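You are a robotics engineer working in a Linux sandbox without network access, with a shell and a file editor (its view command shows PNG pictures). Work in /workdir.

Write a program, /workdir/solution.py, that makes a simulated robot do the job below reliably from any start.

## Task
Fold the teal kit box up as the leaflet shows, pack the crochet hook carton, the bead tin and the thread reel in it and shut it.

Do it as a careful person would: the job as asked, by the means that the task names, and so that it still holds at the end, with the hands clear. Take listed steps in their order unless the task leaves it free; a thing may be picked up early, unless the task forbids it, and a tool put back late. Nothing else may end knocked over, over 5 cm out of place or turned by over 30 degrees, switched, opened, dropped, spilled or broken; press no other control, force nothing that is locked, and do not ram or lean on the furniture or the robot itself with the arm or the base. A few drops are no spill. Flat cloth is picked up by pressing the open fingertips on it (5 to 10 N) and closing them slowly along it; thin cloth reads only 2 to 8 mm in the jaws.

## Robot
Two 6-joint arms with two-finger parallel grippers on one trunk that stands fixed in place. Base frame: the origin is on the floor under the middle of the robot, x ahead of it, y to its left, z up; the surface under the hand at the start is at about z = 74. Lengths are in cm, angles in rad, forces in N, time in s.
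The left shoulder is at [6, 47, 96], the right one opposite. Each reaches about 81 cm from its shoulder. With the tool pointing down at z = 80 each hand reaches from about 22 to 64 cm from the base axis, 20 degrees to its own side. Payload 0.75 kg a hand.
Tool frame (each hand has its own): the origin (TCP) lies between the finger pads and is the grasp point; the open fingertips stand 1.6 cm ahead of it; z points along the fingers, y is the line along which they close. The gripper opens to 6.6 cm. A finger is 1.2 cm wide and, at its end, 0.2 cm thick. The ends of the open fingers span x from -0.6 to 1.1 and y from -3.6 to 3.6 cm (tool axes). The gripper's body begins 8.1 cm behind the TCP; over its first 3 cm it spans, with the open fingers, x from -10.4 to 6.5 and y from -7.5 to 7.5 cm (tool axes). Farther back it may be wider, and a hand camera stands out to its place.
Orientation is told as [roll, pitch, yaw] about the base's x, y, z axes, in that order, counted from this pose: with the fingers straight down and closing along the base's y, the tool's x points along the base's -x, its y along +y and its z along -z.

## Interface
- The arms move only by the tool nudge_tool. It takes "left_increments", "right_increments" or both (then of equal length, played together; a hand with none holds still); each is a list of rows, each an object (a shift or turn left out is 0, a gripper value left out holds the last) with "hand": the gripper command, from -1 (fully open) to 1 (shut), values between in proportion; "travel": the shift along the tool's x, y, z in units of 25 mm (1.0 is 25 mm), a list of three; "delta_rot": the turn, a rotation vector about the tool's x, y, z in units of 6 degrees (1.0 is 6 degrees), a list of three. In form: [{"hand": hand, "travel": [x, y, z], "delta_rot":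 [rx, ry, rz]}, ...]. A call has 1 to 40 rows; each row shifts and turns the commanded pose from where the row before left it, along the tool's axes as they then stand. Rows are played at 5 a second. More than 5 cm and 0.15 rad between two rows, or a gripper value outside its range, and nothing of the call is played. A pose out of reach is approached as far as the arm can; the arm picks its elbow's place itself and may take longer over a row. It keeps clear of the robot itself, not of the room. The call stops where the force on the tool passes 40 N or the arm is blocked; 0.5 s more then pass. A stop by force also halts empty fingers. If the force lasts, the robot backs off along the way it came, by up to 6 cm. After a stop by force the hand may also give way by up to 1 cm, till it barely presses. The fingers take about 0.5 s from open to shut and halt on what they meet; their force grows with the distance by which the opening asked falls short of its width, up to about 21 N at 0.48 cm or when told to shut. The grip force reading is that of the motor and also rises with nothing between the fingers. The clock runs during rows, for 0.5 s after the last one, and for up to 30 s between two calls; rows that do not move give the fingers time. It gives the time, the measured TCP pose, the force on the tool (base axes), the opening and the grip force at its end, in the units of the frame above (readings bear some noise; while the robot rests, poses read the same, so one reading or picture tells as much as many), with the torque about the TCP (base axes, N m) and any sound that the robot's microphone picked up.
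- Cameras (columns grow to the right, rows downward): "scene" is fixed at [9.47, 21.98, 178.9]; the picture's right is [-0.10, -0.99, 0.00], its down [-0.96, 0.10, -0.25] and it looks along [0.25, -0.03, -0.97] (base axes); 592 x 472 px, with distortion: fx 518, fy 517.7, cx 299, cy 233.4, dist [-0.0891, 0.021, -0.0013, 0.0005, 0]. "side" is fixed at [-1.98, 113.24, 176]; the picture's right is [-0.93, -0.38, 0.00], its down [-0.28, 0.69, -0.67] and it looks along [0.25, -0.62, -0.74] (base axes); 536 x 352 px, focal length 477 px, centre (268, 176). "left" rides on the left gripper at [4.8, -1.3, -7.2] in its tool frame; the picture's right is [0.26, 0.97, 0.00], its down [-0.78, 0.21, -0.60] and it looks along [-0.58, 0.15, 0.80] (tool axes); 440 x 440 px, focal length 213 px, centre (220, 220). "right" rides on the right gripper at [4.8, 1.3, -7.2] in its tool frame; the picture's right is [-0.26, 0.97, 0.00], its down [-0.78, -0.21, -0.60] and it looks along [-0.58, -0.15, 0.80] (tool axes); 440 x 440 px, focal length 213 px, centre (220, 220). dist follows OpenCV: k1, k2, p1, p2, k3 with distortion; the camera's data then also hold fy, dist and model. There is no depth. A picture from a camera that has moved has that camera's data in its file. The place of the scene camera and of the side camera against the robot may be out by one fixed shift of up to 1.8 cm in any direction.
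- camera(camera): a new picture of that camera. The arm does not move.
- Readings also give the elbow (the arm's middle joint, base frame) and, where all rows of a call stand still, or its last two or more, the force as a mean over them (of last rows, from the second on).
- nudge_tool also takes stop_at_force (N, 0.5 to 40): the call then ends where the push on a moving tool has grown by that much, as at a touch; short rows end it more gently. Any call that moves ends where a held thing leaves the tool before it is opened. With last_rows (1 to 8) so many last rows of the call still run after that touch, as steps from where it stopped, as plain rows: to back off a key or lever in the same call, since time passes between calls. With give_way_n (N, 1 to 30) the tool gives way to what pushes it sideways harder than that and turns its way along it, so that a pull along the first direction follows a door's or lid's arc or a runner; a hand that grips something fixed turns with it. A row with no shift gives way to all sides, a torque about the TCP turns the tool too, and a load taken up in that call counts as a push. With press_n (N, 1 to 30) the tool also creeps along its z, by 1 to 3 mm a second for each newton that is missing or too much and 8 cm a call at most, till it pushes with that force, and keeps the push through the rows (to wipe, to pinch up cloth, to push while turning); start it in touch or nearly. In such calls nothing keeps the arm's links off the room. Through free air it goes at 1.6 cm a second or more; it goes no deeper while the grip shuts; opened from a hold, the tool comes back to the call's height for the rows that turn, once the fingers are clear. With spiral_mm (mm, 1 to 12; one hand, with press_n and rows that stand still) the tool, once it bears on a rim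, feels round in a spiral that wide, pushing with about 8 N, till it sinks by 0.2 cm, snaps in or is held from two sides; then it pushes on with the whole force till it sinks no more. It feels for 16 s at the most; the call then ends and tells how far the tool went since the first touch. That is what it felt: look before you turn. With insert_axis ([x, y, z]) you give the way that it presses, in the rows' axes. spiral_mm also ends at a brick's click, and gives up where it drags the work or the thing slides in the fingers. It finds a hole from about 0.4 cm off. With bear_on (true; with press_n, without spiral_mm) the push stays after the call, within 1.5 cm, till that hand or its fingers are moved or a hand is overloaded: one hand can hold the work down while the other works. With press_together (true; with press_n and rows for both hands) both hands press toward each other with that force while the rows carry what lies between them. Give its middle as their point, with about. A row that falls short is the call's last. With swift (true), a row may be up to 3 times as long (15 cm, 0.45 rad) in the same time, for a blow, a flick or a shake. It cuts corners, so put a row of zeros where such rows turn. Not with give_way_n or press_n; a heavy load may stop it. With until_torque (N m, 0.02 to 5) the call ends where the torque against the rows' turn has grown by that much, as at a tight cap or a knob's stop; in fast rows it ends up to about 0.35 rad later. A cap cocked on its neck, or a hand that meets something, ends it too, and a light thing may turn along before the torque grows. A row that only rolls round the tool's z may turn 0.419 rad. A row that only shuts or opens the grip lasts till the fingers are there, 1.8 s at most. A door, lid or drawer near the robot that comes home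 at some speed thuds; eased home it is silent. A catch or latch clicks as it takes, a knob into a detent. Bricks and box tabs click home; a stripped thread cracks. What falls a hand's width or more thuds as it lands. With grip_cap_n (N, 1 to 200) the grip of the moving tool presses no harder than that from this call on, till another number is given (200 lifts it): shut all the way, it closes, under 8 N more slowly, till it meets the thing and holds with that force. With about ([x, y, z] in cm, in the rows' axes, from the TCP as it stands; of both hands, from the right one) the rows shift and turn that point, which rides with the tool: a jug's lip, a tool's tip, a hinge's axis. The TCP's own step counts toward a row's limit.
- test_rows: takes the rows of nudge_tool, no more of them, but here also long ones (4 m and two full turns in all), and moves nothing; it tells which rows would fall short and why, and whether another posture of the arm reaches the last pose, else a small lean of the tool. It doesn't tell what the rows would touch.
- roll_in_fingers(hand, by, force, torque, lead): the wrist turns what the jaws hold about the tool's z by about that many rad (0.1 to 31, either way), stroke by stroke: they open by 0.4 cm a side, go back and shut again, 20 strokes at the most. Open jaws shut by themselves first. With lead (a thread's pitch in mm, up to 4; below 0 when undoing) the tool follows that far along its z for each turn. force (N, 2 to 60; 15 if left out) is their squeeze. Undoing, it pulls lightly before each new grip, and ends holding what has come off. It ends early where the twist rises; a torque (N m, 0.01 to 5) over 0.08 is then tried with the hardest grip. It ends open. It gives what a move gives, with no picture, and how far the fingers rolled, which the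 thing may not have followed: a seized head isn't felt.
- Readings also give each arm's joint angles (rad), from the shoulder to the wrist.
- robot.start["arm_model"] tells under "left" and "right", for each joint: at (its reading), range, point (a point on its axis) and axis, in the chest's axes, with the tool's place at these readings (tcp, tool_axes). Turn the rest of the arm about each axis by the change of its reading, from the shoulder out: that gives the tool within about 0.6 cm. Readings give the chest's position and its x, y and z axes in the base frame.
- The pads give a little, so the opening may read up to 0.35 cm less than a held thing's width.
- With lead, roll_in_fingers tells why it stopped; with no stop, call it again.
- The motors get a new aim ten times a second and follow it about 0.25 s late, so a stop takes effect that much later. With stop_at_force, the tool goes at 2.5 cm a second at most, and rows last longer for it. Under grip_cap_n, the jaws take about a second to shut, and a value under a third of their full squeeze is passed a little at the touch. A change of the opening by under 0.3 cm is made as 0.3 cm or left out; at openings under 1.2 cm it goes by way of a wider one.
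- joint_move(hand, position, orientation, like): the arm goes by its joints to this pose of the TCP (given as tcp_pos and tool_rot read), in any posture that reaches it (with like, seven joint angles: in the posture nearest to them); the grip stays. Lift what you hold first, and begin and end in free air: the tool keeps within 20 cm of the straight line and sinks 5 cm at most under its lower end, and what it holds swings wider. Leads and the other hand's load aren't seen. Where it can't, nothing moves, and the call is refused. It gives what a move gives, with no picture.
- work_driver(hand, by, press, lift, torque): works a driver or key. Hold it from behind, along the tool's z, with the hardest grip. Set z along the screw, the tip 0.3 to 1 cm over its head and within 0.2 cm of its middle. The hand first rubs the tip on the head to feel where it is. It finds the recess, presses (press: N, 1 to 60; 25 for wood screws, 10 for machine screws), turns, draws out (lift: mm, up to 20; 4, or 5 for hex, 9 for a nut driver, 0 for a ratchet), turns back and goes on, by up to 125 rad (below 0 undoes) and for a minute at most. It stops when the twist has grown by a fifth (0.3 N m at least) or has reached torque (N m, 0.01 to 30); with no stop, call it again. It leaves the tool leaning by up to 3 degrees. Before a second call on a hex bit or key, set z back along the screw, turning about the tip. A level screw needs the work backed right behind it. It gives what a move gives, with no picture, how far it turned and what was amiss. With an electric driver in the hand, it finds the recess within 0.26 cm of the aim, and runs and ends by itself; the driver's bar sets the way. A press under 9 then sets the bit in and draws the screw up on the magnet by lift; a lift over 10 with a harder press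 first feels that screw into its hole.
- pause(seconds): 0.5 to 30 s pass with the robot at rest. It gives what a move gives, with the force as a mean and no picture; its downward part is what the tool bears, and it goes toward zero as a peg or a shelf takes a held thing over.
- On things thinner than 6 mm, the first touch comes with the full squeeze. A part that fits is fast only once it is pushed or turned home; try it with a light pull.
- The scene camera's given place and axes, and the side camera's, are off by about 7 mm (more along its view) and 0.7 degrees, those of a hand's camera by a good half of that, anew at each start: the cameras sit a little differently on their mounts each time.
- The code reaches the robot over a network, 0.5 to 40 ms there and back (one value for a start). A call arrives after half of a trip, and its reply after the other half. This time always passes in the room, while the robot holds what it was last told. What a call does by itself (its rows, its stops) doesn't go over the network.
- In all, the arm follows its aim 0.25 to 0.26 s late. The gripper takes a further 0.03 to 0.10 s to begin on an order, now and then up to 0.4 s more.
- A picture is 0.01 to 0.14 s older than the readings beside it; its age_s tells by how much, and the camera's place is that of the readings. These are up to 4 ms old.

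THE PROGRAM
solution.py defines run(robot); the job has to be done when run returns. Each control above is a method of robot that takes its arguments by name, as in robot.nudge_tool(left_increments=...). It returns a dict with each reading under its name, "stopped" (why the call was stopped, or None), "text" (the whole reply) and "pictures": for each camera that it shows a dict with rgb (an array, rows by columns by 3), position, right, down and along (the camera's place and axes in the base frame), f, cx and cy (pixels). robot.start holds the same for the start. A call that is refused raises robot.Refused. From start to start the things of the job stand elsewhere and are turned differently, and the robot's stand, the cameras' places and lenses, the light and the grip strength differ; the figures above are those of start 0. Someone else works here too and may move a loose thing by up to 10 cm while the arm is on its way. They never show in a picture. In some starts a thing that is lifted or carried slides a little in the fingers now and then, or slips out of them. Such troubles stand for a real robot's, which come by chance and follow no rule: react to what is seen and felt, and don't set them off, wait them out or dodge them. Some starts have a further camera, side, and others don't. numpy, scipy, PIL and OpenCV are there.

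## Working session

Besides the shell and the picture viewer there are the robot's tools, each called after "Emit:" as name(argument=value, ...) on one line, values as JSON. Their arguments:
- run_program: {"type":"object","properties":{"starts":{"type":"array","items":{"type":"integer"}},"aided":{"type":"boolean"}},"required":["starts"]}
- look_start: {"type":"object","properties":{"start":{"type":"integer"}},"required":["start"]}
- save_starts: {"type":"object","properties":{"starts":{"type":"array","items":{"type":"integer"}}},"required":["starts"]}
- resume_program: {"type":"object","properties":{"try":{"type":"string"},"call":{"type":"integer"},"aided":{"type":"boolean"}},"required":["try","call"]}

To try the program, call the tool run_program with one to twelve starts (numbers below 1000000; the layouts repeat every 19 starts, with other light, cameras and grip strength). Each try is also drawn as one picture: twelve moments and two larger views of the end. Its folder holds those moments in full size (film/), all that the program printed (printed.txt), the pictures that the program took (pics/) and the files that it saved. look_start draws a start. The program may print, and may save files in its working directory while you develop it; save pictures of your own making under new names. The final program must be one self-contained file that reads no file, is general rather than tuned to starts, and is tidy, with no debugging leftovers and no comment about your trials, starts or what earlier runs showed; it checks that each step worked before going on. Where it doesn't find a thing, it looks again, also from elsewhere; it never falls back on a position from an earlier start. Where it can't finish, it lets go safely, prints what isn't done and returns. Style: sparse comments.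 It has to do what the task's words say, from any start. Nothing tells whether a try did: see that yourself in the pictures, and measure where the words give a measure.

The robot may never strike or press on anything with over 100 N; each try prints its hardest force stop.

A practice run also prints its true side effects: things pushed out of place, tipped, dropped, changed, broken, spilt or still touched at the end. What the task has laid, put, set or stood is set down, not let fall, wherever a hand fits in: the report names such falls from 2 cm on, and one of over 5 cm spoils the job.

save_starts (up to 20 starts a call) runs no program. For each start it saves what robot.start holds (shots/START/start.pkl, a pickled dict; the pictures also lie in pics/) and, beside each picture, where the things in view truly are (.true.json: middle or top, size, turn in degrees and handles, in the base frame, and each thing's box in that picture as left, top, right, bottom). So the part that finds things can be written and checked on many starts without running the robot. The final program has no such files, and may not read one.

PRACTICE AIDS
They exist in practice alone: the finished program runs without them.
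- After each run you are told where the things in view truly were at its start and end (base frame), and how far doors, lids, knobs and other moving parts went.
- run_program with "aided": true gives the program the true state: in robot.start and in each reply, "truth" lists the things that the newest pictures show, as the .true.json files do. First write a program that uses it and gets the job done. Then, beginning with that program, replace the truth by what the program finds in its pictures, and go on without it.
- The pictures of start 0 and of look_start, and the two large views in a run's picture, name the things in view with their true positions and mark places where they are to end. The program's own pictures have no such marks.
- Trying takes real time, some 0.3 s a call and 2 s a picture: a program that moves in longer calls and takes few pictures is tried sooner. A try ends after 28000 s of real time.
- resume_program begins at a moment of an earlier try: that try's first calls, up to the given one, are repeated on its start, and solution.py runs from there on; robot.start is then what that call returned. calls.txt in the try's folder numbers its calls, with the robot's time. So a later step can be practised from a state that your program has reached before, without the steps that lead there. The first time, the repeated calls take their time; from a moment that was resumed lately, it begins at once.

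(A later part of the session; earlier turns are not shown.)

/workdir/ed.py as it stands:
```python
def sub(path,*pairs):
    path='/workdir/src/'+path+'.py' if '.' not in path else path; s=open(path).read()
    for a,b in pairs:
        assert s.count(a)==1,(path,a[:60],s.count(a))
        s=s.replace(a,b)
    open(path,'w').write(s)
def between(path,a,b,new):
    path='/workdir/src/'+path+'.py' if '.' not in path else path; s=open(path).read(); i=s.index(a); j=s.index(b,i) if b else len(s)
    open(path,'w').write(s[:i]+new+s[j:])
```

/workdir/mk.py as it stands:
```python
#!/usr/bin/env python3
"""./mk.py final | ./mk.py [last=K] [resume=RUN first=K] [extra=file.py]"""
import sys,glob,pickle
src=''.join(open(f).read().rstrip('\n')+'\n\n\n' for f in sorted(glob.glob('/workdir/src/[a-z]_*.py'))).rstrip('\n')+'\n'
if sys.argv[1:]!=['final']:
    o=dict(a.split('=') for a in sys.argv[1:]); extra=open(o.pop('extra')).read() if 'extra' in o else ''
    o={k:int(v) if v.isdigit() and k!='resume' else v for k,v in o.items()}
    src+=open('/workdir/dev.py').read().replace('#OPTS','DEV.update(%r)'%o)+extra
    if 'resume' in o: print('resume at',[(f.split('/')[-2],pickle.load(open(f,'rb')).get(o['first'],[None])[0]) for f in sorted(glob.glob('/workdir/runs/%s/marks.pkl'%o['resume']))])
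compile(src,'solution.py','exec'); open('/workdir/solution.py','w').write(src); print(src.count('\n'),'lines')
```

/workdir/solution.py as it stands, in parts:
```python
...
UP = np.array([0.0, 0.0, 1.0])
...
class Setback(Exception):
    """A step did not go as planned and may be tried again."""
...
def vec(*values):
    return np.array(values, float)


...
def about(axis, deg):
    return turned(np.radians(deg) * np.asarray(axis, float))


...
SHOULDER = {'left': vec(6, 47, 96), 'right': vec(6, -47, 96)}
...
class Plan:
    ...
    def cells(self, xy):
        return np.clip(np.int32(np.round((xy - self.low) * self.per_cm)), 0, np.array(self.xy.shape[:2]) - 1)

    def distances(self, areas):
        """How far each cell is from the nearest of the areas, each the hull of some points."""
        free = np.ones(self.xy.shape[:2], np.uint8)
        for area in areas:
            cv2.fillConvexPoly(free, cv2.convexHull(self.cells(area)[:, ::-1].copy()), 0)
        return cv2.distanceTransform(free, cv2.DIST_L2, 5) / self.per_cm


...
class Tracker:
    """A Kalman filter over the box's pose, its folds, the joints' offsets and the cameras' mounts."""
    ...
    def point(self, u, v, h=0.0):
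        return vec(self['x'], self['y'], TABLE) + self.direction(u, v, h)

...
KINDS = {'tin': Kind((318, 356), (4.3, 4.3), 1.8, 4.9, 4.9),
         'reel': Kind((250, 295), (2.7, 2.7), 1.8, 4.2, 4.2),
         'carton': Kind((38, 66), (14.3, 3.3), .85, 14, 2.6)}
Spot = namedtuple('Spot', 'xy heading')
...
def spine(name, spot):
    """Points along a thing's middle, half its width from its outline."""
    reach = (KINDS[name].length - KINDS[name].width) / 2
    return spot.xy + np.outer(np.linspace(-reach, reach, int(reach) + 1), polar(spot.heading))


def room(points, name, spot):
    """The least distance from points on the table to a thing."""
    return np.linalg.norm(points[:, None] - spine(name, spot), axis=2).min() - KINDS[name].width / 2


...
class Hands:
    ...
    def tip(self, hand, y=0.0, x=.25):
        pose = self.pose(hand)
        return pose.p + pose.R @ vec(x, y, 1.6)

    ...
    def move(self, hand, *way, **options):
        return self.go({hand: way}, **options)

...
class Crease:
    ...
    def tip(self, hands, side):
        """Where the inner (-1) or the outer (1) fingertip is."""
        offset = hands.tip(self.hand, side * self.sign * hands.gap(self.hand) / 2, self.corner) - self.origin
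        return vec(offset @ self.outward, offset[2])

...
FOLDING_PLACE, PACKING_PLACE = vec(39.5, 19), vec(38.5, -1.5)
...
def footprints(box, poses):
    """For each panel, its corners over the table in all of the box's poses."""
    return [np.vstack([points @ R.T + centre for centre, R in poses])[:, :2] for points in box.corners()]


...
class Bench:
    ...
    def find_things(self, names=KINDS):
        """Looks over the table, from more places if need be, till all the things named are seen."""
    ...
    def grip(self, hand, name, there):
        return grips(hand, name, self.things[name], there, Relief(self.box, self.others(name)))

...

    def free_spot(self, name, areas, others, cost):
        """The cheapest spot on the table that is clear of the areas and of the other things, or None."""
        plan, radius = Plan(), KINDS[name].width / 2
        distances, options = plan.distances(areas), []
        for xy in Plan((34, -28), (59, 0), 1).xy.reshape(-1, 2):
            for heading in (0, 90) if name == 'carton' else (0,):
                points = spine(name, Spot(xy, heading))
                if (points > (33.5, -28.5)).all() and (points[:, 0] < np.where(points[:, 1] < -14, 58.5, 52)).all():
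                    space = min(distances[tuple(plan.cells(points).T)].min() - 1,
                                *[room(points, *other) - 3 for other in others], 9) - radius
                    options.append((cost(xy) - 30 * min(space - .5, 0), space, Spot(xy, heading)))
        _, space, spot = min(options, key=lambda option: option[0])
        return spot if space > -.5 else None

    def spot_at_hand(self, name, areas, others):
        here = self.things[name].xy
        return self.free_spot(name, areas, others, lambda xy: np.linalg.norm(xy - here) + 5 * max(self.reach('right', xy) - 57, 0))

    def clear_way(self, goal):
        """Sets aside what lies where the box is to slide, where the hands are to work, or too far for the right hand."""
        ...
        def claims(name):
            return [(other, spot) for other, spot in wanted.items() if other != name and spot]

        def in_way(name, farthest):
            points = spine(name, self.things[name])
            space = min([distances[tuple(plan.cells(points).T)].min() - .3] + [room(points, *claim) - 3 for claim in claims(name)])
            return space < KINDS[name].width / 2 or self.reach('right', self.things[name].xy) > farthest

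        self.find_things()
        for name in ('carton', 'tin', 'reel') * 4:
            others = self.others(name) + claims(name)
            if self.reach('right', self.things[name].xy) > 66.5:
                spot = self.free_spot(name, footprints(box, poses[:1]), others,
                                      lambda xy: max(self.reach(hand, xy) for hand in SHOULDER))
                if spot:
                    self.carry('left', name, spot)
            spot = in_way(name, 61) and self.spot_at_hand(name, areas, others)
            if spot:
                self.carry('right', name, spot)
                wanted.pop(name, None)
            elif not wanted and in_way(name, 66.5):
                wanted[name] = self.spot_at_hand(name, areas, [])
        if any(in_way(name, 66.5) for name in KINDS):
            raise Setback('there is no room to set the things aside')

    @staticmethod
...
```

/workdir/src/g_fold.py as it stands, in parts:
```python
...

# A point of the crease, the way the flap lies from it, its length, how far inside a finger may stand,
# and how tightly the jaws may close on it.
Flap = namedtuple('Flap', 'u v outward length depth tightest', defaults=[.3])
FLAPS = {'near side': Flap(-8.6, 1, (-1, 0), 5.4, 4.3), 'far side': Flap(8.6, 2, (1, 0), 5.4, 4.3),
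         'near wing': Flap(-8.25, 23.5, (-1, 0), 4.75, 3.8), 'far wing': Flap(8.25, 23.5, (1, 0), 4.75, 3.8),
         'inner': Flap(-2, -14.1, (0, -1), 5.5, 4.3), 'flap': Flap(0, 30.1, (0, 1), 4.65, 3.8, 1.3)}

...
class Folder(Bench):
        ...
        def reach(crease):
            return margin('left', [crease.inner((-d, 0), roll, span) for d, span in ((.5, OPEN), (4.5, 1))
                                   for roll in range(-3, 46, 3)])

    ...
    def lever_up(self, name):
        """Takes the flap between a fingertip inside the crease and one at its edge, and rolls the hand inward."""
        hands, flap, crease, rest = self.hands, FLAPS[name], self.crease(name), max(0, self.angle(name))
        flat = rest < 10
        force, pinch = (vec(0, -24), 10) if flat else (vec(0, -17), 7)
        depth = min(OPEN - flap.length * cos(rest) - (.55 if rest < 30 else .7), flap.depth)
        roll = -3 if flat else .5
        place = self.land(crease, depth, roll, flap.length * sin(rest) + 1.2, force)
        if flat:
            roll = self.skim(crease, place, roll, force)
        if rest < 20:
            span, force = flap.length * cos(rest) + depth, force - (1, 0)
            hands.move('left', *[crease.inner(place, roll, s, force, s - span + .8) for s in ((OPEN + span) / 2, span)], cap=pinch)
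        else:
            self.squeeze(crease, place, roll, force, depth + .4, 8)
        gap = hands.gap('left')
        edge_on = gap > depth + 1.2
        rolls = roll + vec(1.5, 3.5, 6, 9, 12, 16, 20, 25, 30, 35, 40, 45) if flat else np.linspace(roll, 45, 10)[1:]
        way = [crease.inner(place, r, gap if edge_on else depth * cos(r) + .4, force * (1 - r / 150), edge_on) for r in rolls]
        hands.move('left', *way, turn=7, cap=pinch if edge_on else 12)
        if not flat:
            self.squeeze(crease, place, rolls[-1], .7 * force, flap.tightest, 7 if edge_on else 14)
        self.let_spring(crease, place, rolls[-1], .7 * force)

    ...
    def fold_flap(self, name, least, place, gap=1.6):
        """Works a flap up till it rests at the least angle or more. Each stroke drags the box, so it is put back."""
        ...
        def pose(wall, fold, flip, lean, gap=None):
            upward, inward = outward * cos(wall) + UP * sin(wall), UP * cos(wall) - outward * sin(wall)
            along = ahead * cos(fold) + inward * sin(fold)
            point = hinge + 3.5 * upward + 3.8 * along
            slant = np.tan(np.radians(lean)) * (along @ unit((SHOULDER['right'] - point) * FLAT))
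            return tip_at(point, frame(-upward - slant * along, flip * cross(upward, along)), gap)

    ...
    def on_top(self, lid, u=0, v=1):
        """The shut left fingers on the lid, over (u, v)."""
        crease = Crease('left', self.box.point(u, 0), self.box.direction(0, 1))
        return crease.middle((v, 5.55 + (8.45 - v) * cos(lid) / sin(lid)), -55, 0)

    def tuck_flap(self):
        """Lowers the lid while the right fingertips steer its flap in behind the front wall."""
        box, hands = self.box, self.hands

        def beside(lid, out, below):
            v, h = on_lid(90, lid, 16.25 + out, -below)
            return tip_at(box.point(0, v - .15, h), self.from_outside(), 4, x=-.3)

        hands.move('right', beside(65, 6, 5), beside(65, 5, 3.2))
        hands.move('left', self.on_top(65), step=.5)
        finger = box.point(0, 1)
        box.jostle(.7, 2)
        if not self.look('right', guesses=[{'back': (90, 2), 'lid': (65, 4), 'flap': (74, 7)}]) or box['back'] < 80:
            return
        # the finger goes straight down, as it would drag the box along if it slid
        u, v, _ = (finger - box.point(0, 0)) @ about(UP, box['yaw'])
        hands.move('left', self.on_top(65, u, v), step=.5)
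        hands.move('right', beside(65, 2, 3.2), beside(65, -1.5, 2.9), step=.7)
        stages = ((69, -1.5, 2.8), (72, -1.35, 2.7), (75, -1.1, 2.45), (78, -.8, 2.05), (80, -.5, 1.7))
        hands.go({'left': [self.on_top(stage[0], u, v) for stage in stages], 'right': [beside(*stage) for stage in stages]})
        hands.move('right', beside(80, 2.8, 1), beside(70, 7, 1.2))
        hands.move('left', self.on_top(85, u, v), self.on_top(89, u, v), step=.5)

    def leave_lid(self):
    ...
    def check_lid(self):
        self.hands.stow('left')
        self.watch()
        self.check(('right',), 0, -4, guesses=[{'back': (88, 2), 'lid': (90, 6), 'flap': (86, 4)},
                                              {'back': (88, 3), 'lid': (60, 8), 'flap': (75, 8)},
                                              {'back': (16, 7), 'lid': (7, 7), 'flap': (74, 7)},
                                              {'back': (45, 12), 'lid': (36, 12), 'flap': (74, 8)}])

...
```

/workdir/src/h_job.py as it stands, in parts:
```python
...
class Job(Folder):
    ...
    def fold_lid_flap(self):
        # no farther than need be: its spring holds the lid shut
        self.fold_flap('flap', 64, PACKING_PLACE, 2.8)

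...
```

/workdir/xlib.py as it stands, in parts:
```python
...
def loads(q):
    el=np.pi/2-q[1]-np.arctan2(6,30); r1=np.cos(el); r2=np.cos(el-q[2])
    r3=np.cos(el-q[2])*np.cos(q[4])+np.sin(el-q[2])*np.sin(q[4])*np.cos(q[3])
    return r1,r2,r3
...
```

```bash
cd /workdir && cat > t_ed.py <<'EOF'
from ed import sub
sub('src/f_bench.py',
('''    def free_spot(self, name, areas, others, cost):
        """The cheapest spot on the table that is clear of the areas and of the other things, or None."""
''','''    def free_spot(self, name, areas, others, cost, berth=2.5):
        """The cheapest spot on the table that is clear of the areas and a berth from the other things, or None."""
'''),
('''                    space = min(distances[tuple(plan.cells(points).T)].min() - 1,
                                *[room(points, *other) - 3 for other in others], 9) - radius
                    options.append((cost(xy) - 30 * min(space - .5, 0), space, Spot(xy, heading)))
        _, space, spot = min(options, key=lambda option: option[0])
        return spot if space > -.5 else None

    def spot_at_hand(self, name, areas, others):
        here = self.things[name].xy
        return self.free_spot(name, areas, others, lambda xy: np.linalg.norm(xy - here) + 5 * max(self.reach('right', xy) - 57, 0))
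''','''                    clear = distances[tuple(plan.cells(points).T)].min() - radius
                    apart = min([room(points, *other) - radius for other in others], default=9)
                    if clear > .5 and apart > berth:
                        options.append((cost(xy) + 30 * max(1.5 - clear, 3.5 - apart, 0), Spot(xy, heading)))
        return min(options, key=lambda option: option[0])[1] if options else None

    def spot_at_hand(self, name, areas, others, berth=2.5):
        def cost(xy):
            return np.linalg.norm(xy - self.things[name].xy) + 5 * max(self.reach('right', xy) - 57, 0)

        return self.free_spot(name, areas, others, cost, berth)
'''),
('''        def in_way(name, farthest):
            points = spine(name, self.things[name])
            space = min([distances[tuple(plan.cells(points).T)].min() - .3] + [room(points, *claim) - 3 for claim in claims(name)])
            return space < KINDS[name].width / 2 or self.reach('right', self.things[name].xy) > farthest

        self.find_things()
        for name in ('carton', 'tin', 'reel') * 4:
            others = self.others(name) + claims(name)
            if self.reach('right', self.things[name].xy) > 66.5:
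                spot = self.free_spot(name, footprints(box, poses[:1]), others,
                                      lambda xy: max(self.reach(hand, xy) for hand in SHOULDER))
                if spot:
                    self.carry('left', name, spot)
            spot = in_way(name, 61) and self.spot_at_hand(name, areas, others)
            if spot:
                self.carry('right', name, spot)
                wanted.pop(name, None)
            elif not wanted and in_way(name, 66.5):
                wanted[name] = self.spot_at_hand(name, areas, [])
        if any(in_way(name, 66.5) for name in KINDS):
            raise Setback('there is no room to set the things aside')
''','''        def in_way(name, farthest, slack=0.0):
            points = spine(name, self.things[name])
            space = min([distances[tuple(plan.cells(points).T)].min() - .3] + [room(points, *claim) - 3 for claim in claims(name)])
            return space + slack < KINDS[name].width / 2 or self.reach('right', self.things[name].xy) > farthest

        def set_aside(name, farthest, berth):
            others = self.others(name) + claims(name)
            if self.reach('right', self.things[name].xy) > 66.5:
                spot = self.free_spot(name, footprints(box, poses[:1]), others,
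                                      lambda xy: max(self.reach(hand, xy) for hand in SHOULDER), berth)
                if spot:
                    self.carry('left', name, spot)
            spot = in_way(name, farthest) and self.spot_at_hand(name, areas, others, berth)
            if spot:
                self.carry('right', name, spot)
                wanted.pop(name, None)
            return spot

        self.find_things()
        for name in ('carton', 'tin', 'reel') * 4:
            if not set_aside(name, 61, 2.5) and not wanted and in_way(name, 66.5):
                wanted[name] = self.spot_at_hand(name, areas, [])
        wanted.clear()
        for name in KINDS:
            set_aside(name, 66.5, 1)
        if any(in_way(name, 66.5, 1.2) for name in KINDS):
            raise Setback('there is no room to set the things aside')
'''))
sub('src/g_fold.py',
('''# A point of the crease, the way the flap lies from it, its length, how far inside a finger may stand,
# and how tightly the jaws may close on it.
Flap = namedtuple('Flap', 'u v outward length depth tightest', defaults=[.3])''','''# a point of the crease, the way the flap lies from it, its length, and how far inside a finger may stand
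Flap = namedtuple('Flap', 'u v outward length depth')'''),
("4.65, 3.8, 1.3)}","4.65, 3.8)}"),
(".7 * force, flap.tightest, 7",".7 * force, .3, 7"),
("""'flap': (74, 7)}]) or box['back'] < 80:
            return
        # the finger goes straight down, as it would drag the box along if it slid
        u, v, _ = (finger - box.point(0, 0)) @ about(UP, box['yaw'])
        hands.move('left', self.on_top(65, u, v), step=.5)
        hands.move('right', beside(65, 2, 3.2), beside(65, -1.5, 2.9), step=.7)
""","""'flap': (78, 6)}]) or box['back'] < 80:
            return
        # the finger goes straight down, as it would drag the box along if it slid
        u, v, h = (hands.tip('left') - box.point(0, 0)) @ about(UP, box['yaw'])
        lid = np.clip(np.degrees(np.arctan2(8.45 - v, h - 5.55)), 62, 67)
        hands.move('right', beside(lid, 2, 3.2), beside(lid, -1.5, 2.9), step=.7)
"""),
("""        finger = box.point(0, 1)
""",""),
("""        hands.move('right', beside(80, 2.8, 1), beside(70, 7, 1.2))
        hands.move('left', self.on_top(85, u, v), self.on_top(89, u, v), step=.5)
""","""        entered = hands.pose('left').p[2] - hands.aim['left'].p[2] < 1
        hands.move('right', beside(80, 2.8, 1), beside(70, 7, 1.2))
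        if entered:
            hands.move('left', self.on_top(85, u, v), self.on_top(89, u, v), step=.5)
"""),
("""{'back': (88, 3), 'lid': (60, 8), 'flap': (75, 8)},
                                              {'back': (16, 7), 'lid': (7, 7), 'flap': (74, 7)},
                                              {'back': (45, 12), 'lid': (36, 12), 'flap': (74, 8)}])""",
"""{'back': (88, 3), 'lid': (62, 8), 'flap': (77, 8)},
                                              {'back': (16, 7), 'lid': (7, 7), 'flap': (78, 7)},
                                              {'back': (45, 12), 'lid': (36, 12), 'flap': (77, 8)}])"""))
sub('src/h_job.py',("self.fold_flap('flap', 64, PACKING_PLACE, 2.8)","self.fold_flap('flap', 72, PACKING_PLACE, 2.6)"))
EOF
PYTHONPATH=. python3 t_ed.py && ./mk.py && python3 - <<'EOF'
import runpy,pickle,numpy as np
g=runpy.run_path('/workdir/solution.py')['run'].__globals__
globals().update(g)
n,blob=pickle.load(open('runs/064_start52/marks.pkl','rb'))[4]
B=Tracker(); B.state,B.P,B.mounts,things,*_=pickle.loads(blob)
job=Job.__new__(Job); job.box=B; job.things={'tin':Spot(vec(33.4,-26.3),0),'reel':Spot(vec(57.8,-24.6),0),'carton':Spot(vec(50.6,-21.4),90)}
job.find_things=lambda:0
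def carry(h,n,s): print(h,n,s,job.grip(h,n,s)[0]); job.things[n]=s
job.carry=carry
job.clear_way(PACKING_PLACE)
EOF
```

```text
1916 lines
right carton Spot(xy=array([ 52., -20.]), heading=90) 0.050556549883248536
```

```bash
cd /workdir && sed -i "s/hands.aim\['left'\].p\[2\] < 1$/hands.aim['left'].p[2] < .8/" src/g_fold.py && grep -n "entered = hands.pose" src/g_fold.py && ./mk.py && (JIT=3 timeout 550 python3 mock.py 14 0 5 9 2>&1 | cut -c1-330 | head -30); rm -f log.pkl marks.pkl trace.txt looks.pkl
```

```text
404:        entered = hands.pose('left').p[2] - hands.aim['left'].p[2] < .8
1916 lines
== start 14
rc(44 -16)>(57 -22)s-0.0t10 rt(27 -4)>(34 -26)s0.0t10 rr(52 -11)>(50 -25)s0.0t10 0@0 1@36 2@64 3@141 4@153 5@156 6@187 7@224 8@240 9@331 10@373 11@390 12@434 calls 444 5s


== start 0
rc(38 -11)>(51 -19)s0.0t0 rt(30 1)>(34 -26)s0.1t0 lr(54 11)>(34 -1)s0.0t10 rr(34 -1)>(58 -24)s0.0t10 0@0 1@34 2@73 3@151 4@162 5@165 6@196 7@233 8@249 9@340 10@382 11@399 12@443 calls 453 6s


== start 5
rt(32 -20)>(58 -24)s0.0t10 rr(54 -15)>(58 -16)s-0.1t20 rc(41 -33)>(51 -22)s0.1t0 0@0 1@37 2@65 3@141 4@152 5@155 6@186 7@223 8@239 9@330 10@372 11@389 12@433 calls 443 5s


== start 9
rc(37 -13)>(51 -19)s0.1t0 rt(36 -2)>(36 -26)s0.1t0 rr(54 -2)>(58 -24)s-0.2t30 0@0 1@36 2@64 3@148 4@159 5@162 6@193 7@230 8@246 9@337 10@379 11@396 12@440 calls 450 5s
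```

Emit:
run_program(starts=[61,62,63,64,65,66,68,69,70,71,72,73], aided=true)

```text
start 61: the program ran to its end; ended at 1088 s after 615 calls; force stops 0; side effects: none; picture: runs/065_start61/film.png
truly, at the start (base frame, cm): teal kit box middle [43.5, 23.8, 74.1], turned -20.0 degrees; crochet hook carton middle [39.6, -14.7, 74.8], turned 4.0 degrees; teal kit box inside top [43.6, 23.9, 74.2], turned -20.0 degrees; bead tin middle [33.0, -0.7, 74.9], turned -108.0 degrees; thread reel middle [46.8, -2.3, 74.9], turned -85.0 degrees; teal kit box left side middle [32.9, 27.7, 74.1], turned to -0.0 degrees (shut 90.0, open 0.0); teal kit box back wall middle [47.3, 34.3, 74.1], turned to -0.0 degrees (shut 90.0, open 0.0); teal kit box left back ear middle [36.7, 38.1, 74.1], turned to 0.0 degrees (shut 90.0, open 0.0); teal kit box front wall middle [39.7, 13.3, 74.1], turned to -0.0 degrees (shut 90.0, open 0.0); teal kit box left front ear middle [29.1, 17.2, 74.1], turned to -0.0 degrees (shut 90.0, open 0.0); teal kit box right side middle [54.2, 20.0, 74.1], turned to -0.0 degrees (shut 90.0, open 0.0); teal kit box wall top middle [38.7, 10.6, 74.1], turned to -0.0 degrees (shut 90.0, open 0.0); teal kit box right back ear middle [57.9, 30.4, 74.1], turned to 0.0 degrees (shut 90.0, open 0.0); teal kit box inner wall middle [37.8, 7.8, 74.1], turned to -0.0 degrees (shut 90.0, open 0.0); teal kit box right front ear middle [50.3, 9.5, 74.1], turned to -0.0 degrees (shut 90.0, open 0.0); teal kit box lid middle [51.0, 44.5, 74.1], turned to 0.0 degrees (shut 90.0, open 0.0)
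truly, at the end (base frame, cm): teal kit box middle [38.9, -0.3, 74.1], turned 0.0 degrees; crochet hook carton middle [38.1, 2.7, 75.0], turned 0.0 degrees; teal kit box inside top [38.9, -0.1, 74.2], turned 0.0 degrees; bead tin middle [35.2, -2.7, 75.1], turned -130.0 degrees; thread reel middle [42.9, -2.9, 75.1], turned -130.0 degrees; small bead cup middle [49.0, -63.5, 75.3], turned -90.0 degrees; cone seat middle [45.0, -73.0, 75.1], turned -90.0 degrees; teal kit box wall top middle [38.8, -8.5, 79.5], turned to 94.8 degrees (shut 90.0, open 0.0); teal kit box left front ear middle [33.2, -8.5, 76.8], turned to 89.6 degrees (shut 90.0, open 0.0); lime thread cone middle [54.0, -72.0, 79.9], turned -90.0 degrees; teal kit box front wall middle [38.8, -8.7, 76.8], turned to 89.5 degrees (shut 90.0, open 0.0); teal kit box inner wall middle [38.8, -8.2, 76.8], turned to 84.4 degrees (shut 90.0, open 0.0); teal kit box left back ear middle [33.2, 8.0, 76.8], turned to 89.5 degrees (shut 90.0, open 0.0); teal kit box lid flap middle [38.8, -7.9, 76.6], turned to 85.6 degrees (shut 90.0, open 0.0); teal kit box back wall middle [39.0, 8.3, 76.8], turned to 87.9 degrees (shut 90.0, open 0.0); teal kit box right front ear middle [44.5, -8.5, 76.8], turned to 89.6 degrees (shut 90.0, open 0.0)
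truly, parts that move: teal kit box left side turns from 90 (shut) to 0 (open) degrees: -0 at the start, -0 to 155.2 on the way, 89.7 at the end; teal kit box back wall turns from 90 (shut) to 0 (open) degrees: -0 at the start, -15.9 to 90.5 on the way, 87.9 at the end; teal kit box left back ear turns from 90 (shut) to 0 (open) degrees: 0 at the start, -49.4 to 90.2 on the way, 89.5 at the end; teal kit box front wall turns from 90 (shut) to 0 (open) degrees: -0 at the start, -0.2 to 90.6 on the way, 89.5 at the end; teal kit box left front ear turns from 90 (shut) to 0 (open) degrees: -0 at the start, -49.5 to 159 on the way, 89.6 at the end; teal kit box right side turns from 90 (shut) to 0 (open) degrees: -0 at the start, -0 to 156.2 on the way, 90.2 at the end; teal kit box wall top turns from 90 (shut) to 0 (open) degrees: -0 at the start, -0.1 to 96.3 on the way, 94.8 at the end; teal kit box right back ear turns from 90 (shut) to 0 (open) degrees: 0 at the start, -53.2 to 90.2 on the way, 89.5 at the end
0@0 1@37 2@65 3@214 4@247 5@259 6@291 7@320 8@336 9@453 10@500 11@525 12@582 calls 615 1657s

fw=90 t=95 iw=84 bw=88 l=94 fl=86 ns=90 nw=94 nfe=90 nbe=90 fs=90 fw=94 ffe=90 fbe=90 box [38.9, -0.3, 74.1] 0.0 t0

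start 62: the program ran to its end; ended at 983 s after 569 calls; force stops 5, the hardest at 41 N; side effects: none; picture: runs/065_start62/film.png
truly, at the start (base frame, cm): teal kit box middle [46.8, 6.6, 74.1], turned -1.0 degrees; crochet hook carton middle [41.3, -33.9, 74.8], turned -35.0 degrees; teal kit box inside top [46.8, 6.7, 74.2], turned -1.0 degrees; bead tin middle [33.6, -22.1, 74.9], turned -60.0 degrees; thread reel middle [55.9, -17.4, 74.9], turned -78.0 degrees; teal kit box left side middle [35.5, 6.8, 74.1], turned to -0.0 degrees (shut 90.0, open 0.0); teal kit box left back ear middle [35.7, 17.9, 74.1], turned to 0.0 degrees (shut 90.0, open 0.0); teal kit box left front ear middle [35.3, -4.3, 74.1], turned to -0.0 degrees (shut 90.0, open 0.0); teal kit box back wall middle [47.0, 17.8, 74.1], turned to -0.0 degrees (shut 90.0, open 0.0); teal kit box front wall middle [46.6, -4.6, 74.1], turned to -0.0 degrees (shut 90.0, open 0.0); teal kit box wall top middle [46.5, -7.5, 74.1], turned to -0.0 degrees (shut 90.0, open 0.0); teal kit box inner wall middle [46.4, -10.4, 74.1], turned to -0.0 degrees (shut 90.0, open 0.0); teal kit box left lid wing middle [36.8, 29.1, 74.1], turned to 0.0 degrees (shut 90.0, open 0.0); teal kit box right side middle [58.1, 6.4, 74.1], turned to -0.0 degrees (shut 90.0, open 0.0); teal kit box lid middle [47.2, 28.6, 74.1], turned to 0.0 degrees (shut 90.0, open 0.0); teal kit box right back ear middle [58.3, 17.5, 74.1], turned to 0.0 degrees (shut 90.0, open 0.0)
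truly, at the end (base frame, cm): teal kit box middle [38.8, -0.1, 74.1], turned 0.0 degrees; crochet hook carton middle [38.7, 3.4, 75.0], turned 1.0 degrees; teal kit box inside top [38.8, 0.0, 74.2], turned 0.0 degrees; bead tin middle [34.8, -2.3, 75.1], turned -108.0 degrees; thread reel middle [42.5, -2.2, 75.1], turned -171.0 degrees; teal kit box wall top middle [38.9, -8.4, 79.5], turned to 95.0 degrees (shut 90.0, open 0.0); teal kit box left front ear middle [33.2, -8.4, 76.8], turned to 89.6 degrees (shut 90.0, open 0.0); teal kit box front wall middle [38.9, -8.6, 76.8], turned to 89.5 degrees (shut 90.0, open 0.0); teal kit box left back ear middle [33.0, 8.1, 76.8], turned to 89.5 degrees (shut 90.0, open 0.0); teal kit box inner wall middle [38.9, -8.1, 76.8], turned to 84.2 degrees (shut 90.0, open 0.0); teal kit box back wall middle [38.8, 8.5, 76.8], turned to 87.9 degrees (shut 90.0, open 0.0); teal kit box lid flap middle [38.9, -7.7, 76.6], turned to 85.7 degrees (shut 90.0, open 0.0); teal kit box right front ear middle [44.6, -8.3, 76.8], turned to 89.6 degrees (shut 90.0, open 0.0)
truly, parts that move: teal kit box left side turns from 90 (shut) to 0 (open) degrees: -0 at the start, -0 to 150.2 on the way, 89.8 at the end; teal kit box left back ear turns from 90 (shut) to 0 (open) degrees: 0 at the start, -27.7 to 92 on the way, 89.5 at the end; teal kit box left front ear turns from 90 (shut) to 0 (open) degrees: -0 at the start, -27.7 to 162.1 on the way, 89.6 at the end; teal kit box back wall turns from 90 (shut) to 0 (open) degrees: -0 at the start, -9.3 to 90.5 on the way, 87.9 at the end; teal kit box front wall turns from 90 (shut) to 0 (open) degrees: -0 at the start, -0.2 to 90.6 on the way, 89.5 at the end; teal kit box wall top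 turns from 90 (shut) to 0 (open) degrees: -0 at the start, -0.2 to 96.4 on the way, 95 at the end; teal kit box inner wall turns from 90 (shut) to 0 (open) degrees: -0 at the start, -0.1 to 138.6 on the way, 84.2 at the end; teal kit box left lid wing turns from 90 (shut) to 0 (open) degrees: 0 at the start, 0 to 158.6 on the way, 91.9 at the end
0@0 1@35 2@63 3@189 4@225 5@228 6@259 7@288 8@304 9@406 10@452 11@477 12@536 calls 569 1520s
489 carry: the tin did not stay in the grip
fw=90 t=95 iw=84 bw=88 l=94 fl=86 ns=90 nw=92 nfe=90 nbe=90 fs=90 fw=91 ffe=90 fbe=90 box [38.8, -0.1, 74.1] 0.0 t0

start 63: the program ran to its end; ended at 1016 s after 602 calls; force stops 3, the hardest at 40 N; side effects: none; picture: runs/065_start63/film.png
truly, at the start (base frame, cm): teal kit box middle [38.8, 19.3, 74.1], turned -35.0 degrees; crochet hook carton middle [39.6, -18.6, 74.8], turned -3.0 degrees; teal kit box inside top [38.8, 19.4, 74.2], turned -35.0 degrees; bead tin middle [29.3, -2.3, 74.9], turned -103.0 degrees; thread reel middle [38.6, -4.8, 74.9], turned -60.0 degrees; teal kit box front wall middle [32.4, 10.1, 74.1], turned to -0.0 degrees (shut 90.0, open 0.0); teal kit box left side middle [29.5, 25.7, 74.1], turned to -0.0 degrees (shut 90.0, open 0.0); teal kit box right side middle [48.1, 12.8, 74.1], turned to -0.0 degrees (shut 90.0, open 0.0); teal kit box wall top middle [30.7, 7.7, 74.1], turned to -0.0 degrees (shut 90.0, open 0.0); teal kit box back wall middle [45.2, 28.4, 74.1], turned to -0.0 degrees (shut 90.0, open 0.0); teal kit box left front ear middle [23.2, 16.6, 74.1], turned to -0.0 degrees (shut 90.0, open 0.0); teal kit box right front ear middle [41.7, 3.7, 74.1], turned to -0.0 degrees (shut 90.0, open 0.0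); teal kit box inner wall middle [29.1, 5.3, 74.1], turned to -0.0 degrees (shut 90.0, open 0.0); teal kit box left back ear middle [35.9, 34.8, 74.1], turned to 0.0 degrees (shut 90.0, open 0.0); teal kit box right back ear middle [54.4, 21.9, 74.1], turned to 0.0 degrees (shut 90.0, open 0.0); teal kit box lid middle [51.3, 37.3, 74.1], turned to 0.0 degrees (shut 90.0, open 0.0)
truly, at the end (base frame, cm): teal kit box middle [37.6, -0.5, 74.1], turned -1.0 degrees; crochet hook carton middle [37.4, 2.8, 75.0], turned -1.0 degrees; teal kit box inside top [37.6, -0.4, 74.2], turned -1.0 degrees; bead tin middle [33.8, -2.9, 75.1], turned -115.0 degrees; thread reel middle [41.3, -2.7, 75.1], turned -118.0 degrees; teal kit box wall top middle [37.5, -8.8, 79.5], turned to 95.0 degrees (shut 90.0, open 0.0); teal kit box left front ear middle [31.8, -8.7, 76.8], turned to 89.6 degrees (shut 90.0, open 0.0); teal kit box left back ear middle [31.9, 7.8, 76.8], turned to 89.5 degrees (shut 90.0, open 0.0); teal kit box front wall middle [37.5, -9.0, 76.8], turned to 89.5 degrees (shut 90.0, open 0.0); teal kit box back wall middle [37.7, 8.0, 76.8], turned to 87.9 degrees (shut 90.0, open 0.0); teal kit box inner wall middle [37.5, -8.5, 76.8], turned to 84.2 degrees (shut 90.0, open 0.0); cone seat middle [45.0, -78.0, 75.1], turned -90.0 degrees; teal kit box lid flap middle [37.5, -8.1, 76.7], turned to 86.0 degrees (shut 90.0, open 0.0); teal kit box right front ear middle [43.2, -8.8, 76.8], turned to 89.6 degrees (shut 90.0, open 0.0); lime thread cone middle [54.0, -77.0, 79.9], turned -90.0 degrees; teal kit box right back ear middle [43.4, 7.7, 76.8], turned to 89.5 degrees (shut 90.0, open 0.0)
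truly, parts that move: teal kit box front wall turns from 90 (shut) to 0 (open) degrees: -0 at the start, -0.2 to 90.6 on the way, 89.5 at the end; teal kit box left side turns from 90 (shut) to 0 (open) degrees: -0 at the start, -0 to 156.7 on the way, 89.8 at the end; teal kit box right side turns from 90 (shut) to 0 (open) degrees: -0 at the start, -0 to 149.7 on the way, 89.8 at the end; teal kit box wall top turns from 90 (shut) to 0 (open) degrees: -0 at the start, -0.1 to 96.2 on the way, 95 at the end; teal kit box back wall turns from 90 (shut) to 0 (open) degrees: -0 at the start, -11 to 90.5 on the way, 87.9 at the end; teal kit box left front ear turns from 90 (shut) to 0 (open) degrees: -0 at the start, -58.2 to 160.2 on the way, 89.6 at the end; teal kit box right front ear turns from 90 (shut) to 0 (open) degrees: -0 at the start, -27.7 to 158.5 on the way, 89.6 at the end; teal kit box inner wall turns from 90 (shut) to 0 (open) degrees: -0 at the start, -0.1 to 130.3 on the way, 84.2 at the end
0@0 1@35 2@63 3@191 4@229 5@232 6@271 7@306 8@322 9@460 10@500 11@525 12@569 calls 602 1598s

fw=90 t=95 iw=84 bw=88 l=94 fl=86 ns=90 nw=93 nfe=90 nbe=90 fs=90 fw=94 ffe=90 fbe=90 box [37.6, -0.5, 74.1] -1.0 t0

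start 64: the program ran to its end; ended at 1098 s after 619 calls; force stops 0; side effects: none; picture: runs/065_start64/film.png
truly, at the start (base frame, cm): teal kit box middle [45.0, 18.6, 74.1], turned 3.0 degrees; crochet hook carton middle [50.2, -17.2, 74.8], turned 13.0 degrees; teal kit box inside top [45.0, 18.7, 74.2], turned 3.0 degrees; bead tin middle [37.2, -10.7, 74.9], turned -88.0 degrees; thread reel middle [50.9, -6.4, 74.9], turned -121.0 degrees; teal kit box left side middle [33.7, 17.9, 74.1], turned to -0.0 degrees (shut 90.0, open 0.0); teal kit box left front ear middle [34.4, 6.7, 74.1], turned to -0.0 degrees (shut 90.0, open 0.0); teal kit box front wall middle [45.6, 7.4, 74.1], turned to -0.0 degrees (shut 90.0, open 0.0); teal kit box left back ear middle [33.0, 29.0, 74.1], turned to 0.0 degrees (shut 90.0, open 0.0); teal kit box wall top middle [45.8, 4.5, 74.1], turned to -0.0 degrees (shut 90.0, open 0.0); teal kit box inner wall middle [46.0, 1.6, 74.1], turned to -0.0 degrees (shut 90.0, open 0.0); teal kit box back wall middle [44.3, 29.7, 74.1], turned to -0.0 degrees (shut 90.0, open 0.0); teal kit box right side middle [56.3, 19.2, 74.1], turned to -0.0 degrees (shut 90.0, open 0.0); teal kit box right front ear middle [56.9, 8.1, 74.1], turned to -0.0 degrees (shut 90.0, open 0.0); teal kit box left lid wing middle [33.2, 40.2, 74.1], turned to 0.0 degrees (shut 90.0, open 0.0); teal kit box right back ear middle [55.5, 30.3, 74.1], turned to 0.0 degrees (shut 90.0, open 0.0)
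truly, at the end (base frame, cm): teal kit box middle [39.5, -0.7, 74.1], turned 1.0 degrees; crochet hook carton middle [39.6, 2.4, 75.0], turned 1.0 degrees; teal kit box inside top [39.5, -0.6, 74.2], turned 1.0 degrees; bead tin middle [36.1, -2.9, 75.1], turned -109.0 degrees; thread reel middle [43.4, -2.6, 75.1], turned -99.0 degrees; teal kit box wall top middle [39.6, -8.9, 79.5], turned to 94.8 degrees (shut 90.0, open 0.0); teal kit box left front ear middle [33.9, -9.0, 76.8], turned to 89.6 degrees (shut 90.0, open 0.0); small bead cup middle [54.0, -68.5, 75.3], turned -90.0 degrees; teal kit box front wall middle [39.6, -9.2, 76.8], turned to 89.5 degrees (shut 90.0, open 0.0); teal kit box left back ear middle [33.6, 7.5, 76.8], turned to 89.5 degrees (shut 90.0, open 0.0); teal kit box inner wall middle [39.6, -8.7, 76.8], turned to 84.4 degrees (shut 90.0, open 0.0); teal kit box lid flap middle [39.6, -8.3, 76.7], turned to 86.1 degrees (shut 90.0, open 0.0); teal kit box back wall middle [39.3, 7.9, 76.8], turned to 87.9 degrees (shut 90.0, open 0.0); teal kit box right front ear middle [45.3, -8.8, 76.8], turned to 89.6 degrees (shut 90.0, open 0.0)
truly, parts that move: teal kit box left side turns from 90 (shut) to 0 (open) degrees: -0 at the start, -0 to 157.5 on the way, 89.8 at the end; teal kit box left front ear turns from 90 (shut) to 0 (open) degrees: -0 at the start, -58.7 to 162.2 on the way, 89.6 at the end; teal kit box front wall turns from 90 (shut) to 0 (open) degrees: -0 at the start, -0.2 to 90.6 on the way, 89.5 at the end; teal kit box left back ear turns from 90 (shut) to 0 (open) degrees: 0 at the start, -58.7 to 91 on the way, 89.5 at the end; teal kit box wall top turns from 90 (shut) to 0 (open) degrees: -0 at the start,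 -0.5 to 96.4 on the way, 94.8 at the end; teal kit box inner wall turns from 90 (shut) to 0 (open) degrees: -0 at the start, -0.4 to 140.2 on the way, 84.4 at the end; teal kit box back wall turns from 90 (shut) to 0 (open) degrees: -0 at the start, -6.2 to 90.5 on the way, 87.9 at the end; teal kit box right side turns from 90 (shut) to 0 (open) degrees: -0 at the start, -0 to 155.3 on the way, 89.8 at the end
0@0 1@36 2@64 3@209 4@272 5@284 6@324 7@353 8@369 9@485 10@517 11@542 12@586 calls 619 1772s

fw=90 t=95 iw=84 bw=88 l=94 fl=86 ns=90 nw=95 nfe=90 nbe=90 fs=90 fw=93 ffe=90 fbe=90 box [39.5, -0.7, 74.1] 1.0 t0

start 65: the program ran to its end; ended at 1190 s after 684 calls; force stops 2, the hardest at 40 N; side effects: none; picture: runs/065_start65/film.png
truly, at the start (base frame, cm): teal kit box middle [44.6, 20.3, 74.1], turned 4.0 degrees; crochet hook carton middle [44.6, -14.8, 74.8], turned -8.0 degrees; teal kit box inside top [44.6, 20.4, 74.2], turned 4.0 degrees; bead tin middle [28.6, -8.7, 74.9], turned -98.0 degrees; thread reel middle [32.6, -1.0, 74.9], turned -67.0 degrees; teal kit box left side middle [33.3, 19.5, 74.1], turned to -0.0 degrees (shut 90.0, open 0.0); teal kit box back wall middle [43.7, 31.5, 74.1], turned to -0.0 degrees (shut 90.0, open 0.0); teal kit box left back ear middle [32.5, 30.5, 74.1], turned to 0.0 degrees (shut 90.0, open 0.0); teal kit box front wall middle [45.5, 9.2, 74.1], turned to -0.0 degrees (shut 90.0, open 0.0); teal kit box left front ear middle [34.2, 8.3, 74.1], turned to -0.0 degrees (shut 90.0, open 0.0); teal kit box right side middle [55.9, 21.2, 74.1], turned to -0.0 degrees (shut 90.0, open 0.0); teal kit box wall top middle [45.7, 6.3, 74.1], turned to -0.0 degrees (shut 90.0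, open 0.0); teal kit box right back ear middle [55.0, 32.3, 74.1], turned to 0.0 degrees (shut 90.0, open 0.0); teal kit box inner wall middle [45.9, 3.4, 74.1], turned to -0.0 degrees (shut 90.0, open 0.0); teal kit box right front ear middle [56.7, 10.1, 74.1], turned to -0.0 degrees (shut 90.0, open 0.0); teal kit box lid middle [42.9, 42.2, 74.1], turned to 0.0 degrees (shut 90.0, open 0.0)
truly, at the end (base frame, cm): teal kit box middle [38.6, -0.3, 74.1], turned 0.0 degrees; crochet hook carton middle [38.8, 2.9, 75.0], turned 1.0 degrees; teal kit box inside top [38.6, -0.2, 74.2], turned 0.0 degrees; bead tin middle [35.3, -2.8, 75.1], turned -166.0 degrees; thread reel middle [42.5, -2.2, 75.1], turned -138.0 degrees; small bead cup middle [44.0, -68.5, 75.3], turned -90.0 degrees; teal kit box wall top middle [38.6, -8.5, 79.5], turned to 94.8 degrees (shut 90.0, open 0.0); teal kit box left front ear middle [32.9, -8.5, 76.8], turned to 89.6 degrees (shut 90.0, open 0.0); teal kit box left back ear middle [32.9, 7.9, 76.8], turned to 89.5 degrees (shut 90.0, open 0.0); cone seat middle [40.0, -78.0, 75.1], turned -90.0 degrees; teal kit box back wall middle [38.6, 8.3, 76.8], turned to 87.8 degrees (shut 90.0, open 0.0); teal kit box front wall middle [38.6, -8.8, 76.8], turned to 89.5 degrees (shut 90.0, open 0.0); teal kit box inner wall middle [38.6, -8.3, 76.8], turned to 84.4 degrees (shut 90.0, open 0.0); teal kit box lid flap middle [38.6, -7.9, 76.9], turned to 86.7 degrees (shut 90.0, open 0.0); teal kit box right back ear middle [44.3, 8.0, 76.8], turned to 89.5 degrees (shut 90.0, open 0.0)
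truly, parts that move: teal kit box left side turns from 90 (shut) to 0 (open) degrees: -0 at the start, -0 to 152.4 on the way, 89.8 at the end; teal kit box back wall turns from 90 (shut) to 0 (open) degrees: -0 at the start, -14.8 to 90.5 on the way, 87.8 at the end; teal kit box left back ear turns from 90 (shut) to 0 (open) degrees: 0 at the start, -37.8 to 90.2 on the way, 89.5 at the end; teal kit box front wall turns from 90 (shut) to 0 (open) degrees: -0 at the start, -0.2 to 90.6 on the way, 89.5 at the end; teal kit box left front ear turns from 90 (shut) to 0 (open) degrees: -0 at the start, -37.9 to 160.9 on the way, 89.6 at the end; teal kit box right side turns from 90 (shut) to 0 (open) degrees: -0 at the start, -0 to 154.2 on the way, 89.8 at the end; teal kit box wall top turns from 90 (shut) to 0 (open) degrees: -0 at the start, -0.3 to 96.5 on the way, 94.8 at the end; teal kit box right back ear turns from 90 (shut) to 0 (open) degrees: 0 at the start, -34.5 to 91.6 on the way, 89.5 at the end
0@0 1@36 2@64 3@202 4@250 5@253 6@284 7@312 8@328 9@549 10@582 11@607 12@651 calls 684 1777s

fw=90 t=95 iw=84 bw=88 l=93 fl=87 ns=90 nw=94 nfe=90 nbe=90 fs=90 fw=92 ffe=90 fbe=90 box [38.6, -0.3, 74.1] 0.0 t0

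start 66: the program ran to its end; ended at 1094 s after 592 calls; force stops 0; side effects: none; picture: runs/065_start66/film.png
truly, at the start (base frame, cm): teal kit box middle [43.1, 23.8, 74.1], turned 25.0 degrees; crochet hook carton middle [39.1, -11.4, 74.8], turned -7.0 degrees; teal kit box inside top [43.1, 23.9, 74.2], turned 25.0 degrees; bead tin middle [39.0, -1.9, 74.9], turned -103.0 degrees; thread reel middle [53.9, -0.1, 74.9], turned -122.0 degrees; teal kit box left front ear middle [37.6, 8.9, 74.1], turned to -0.0 degrees (shut 90.0, open 0.0); teal kit box left side middle [32.9, 19.0, 74.1], turned to -0.0 degrees (shut 90.0, open 0.0); teal kit box back wall middle [38.5, 33.9, 74.1], turned to -0.0 degrees (shut 90.0, open 0.0); teal kit box left back ear middle [28.3, 29.1, 74.1], turned to 0.0 degrees (shut 90.0, open 0.0); teal kit box inner wall middle [50.3, 8.3, 74.1], turned to -0.0 degrees (shut 90.0, open 0.0); teal kit box front wall middle [47.8, 13.6, 74.1], turned to -0.0 degrees (shut 90.0, open 0.0); teal kit box right side middle [53.4, 28.5, 74.1], turned to -0.0 degrees (shut 90.0, open 0.0); teal kit box right back ear middle [48.7, 38.6, 74.1], turned to 0.0 degrees (shut 90.0, open 0.0); teal kit box wall top middle [49.1, 11.0, 74.1], turned to -0.0 degrees (shut 90.0, open 0.0); teal kit box lid middle [33.9, 43.7, 74.1], turned to 0.0 degrees (shut 90.0, open 0.0); teal kit box left lid wing middle [24.3, 39.7, 74.1], turned to 0.0 degrees (shut 90.0, open 0.0)
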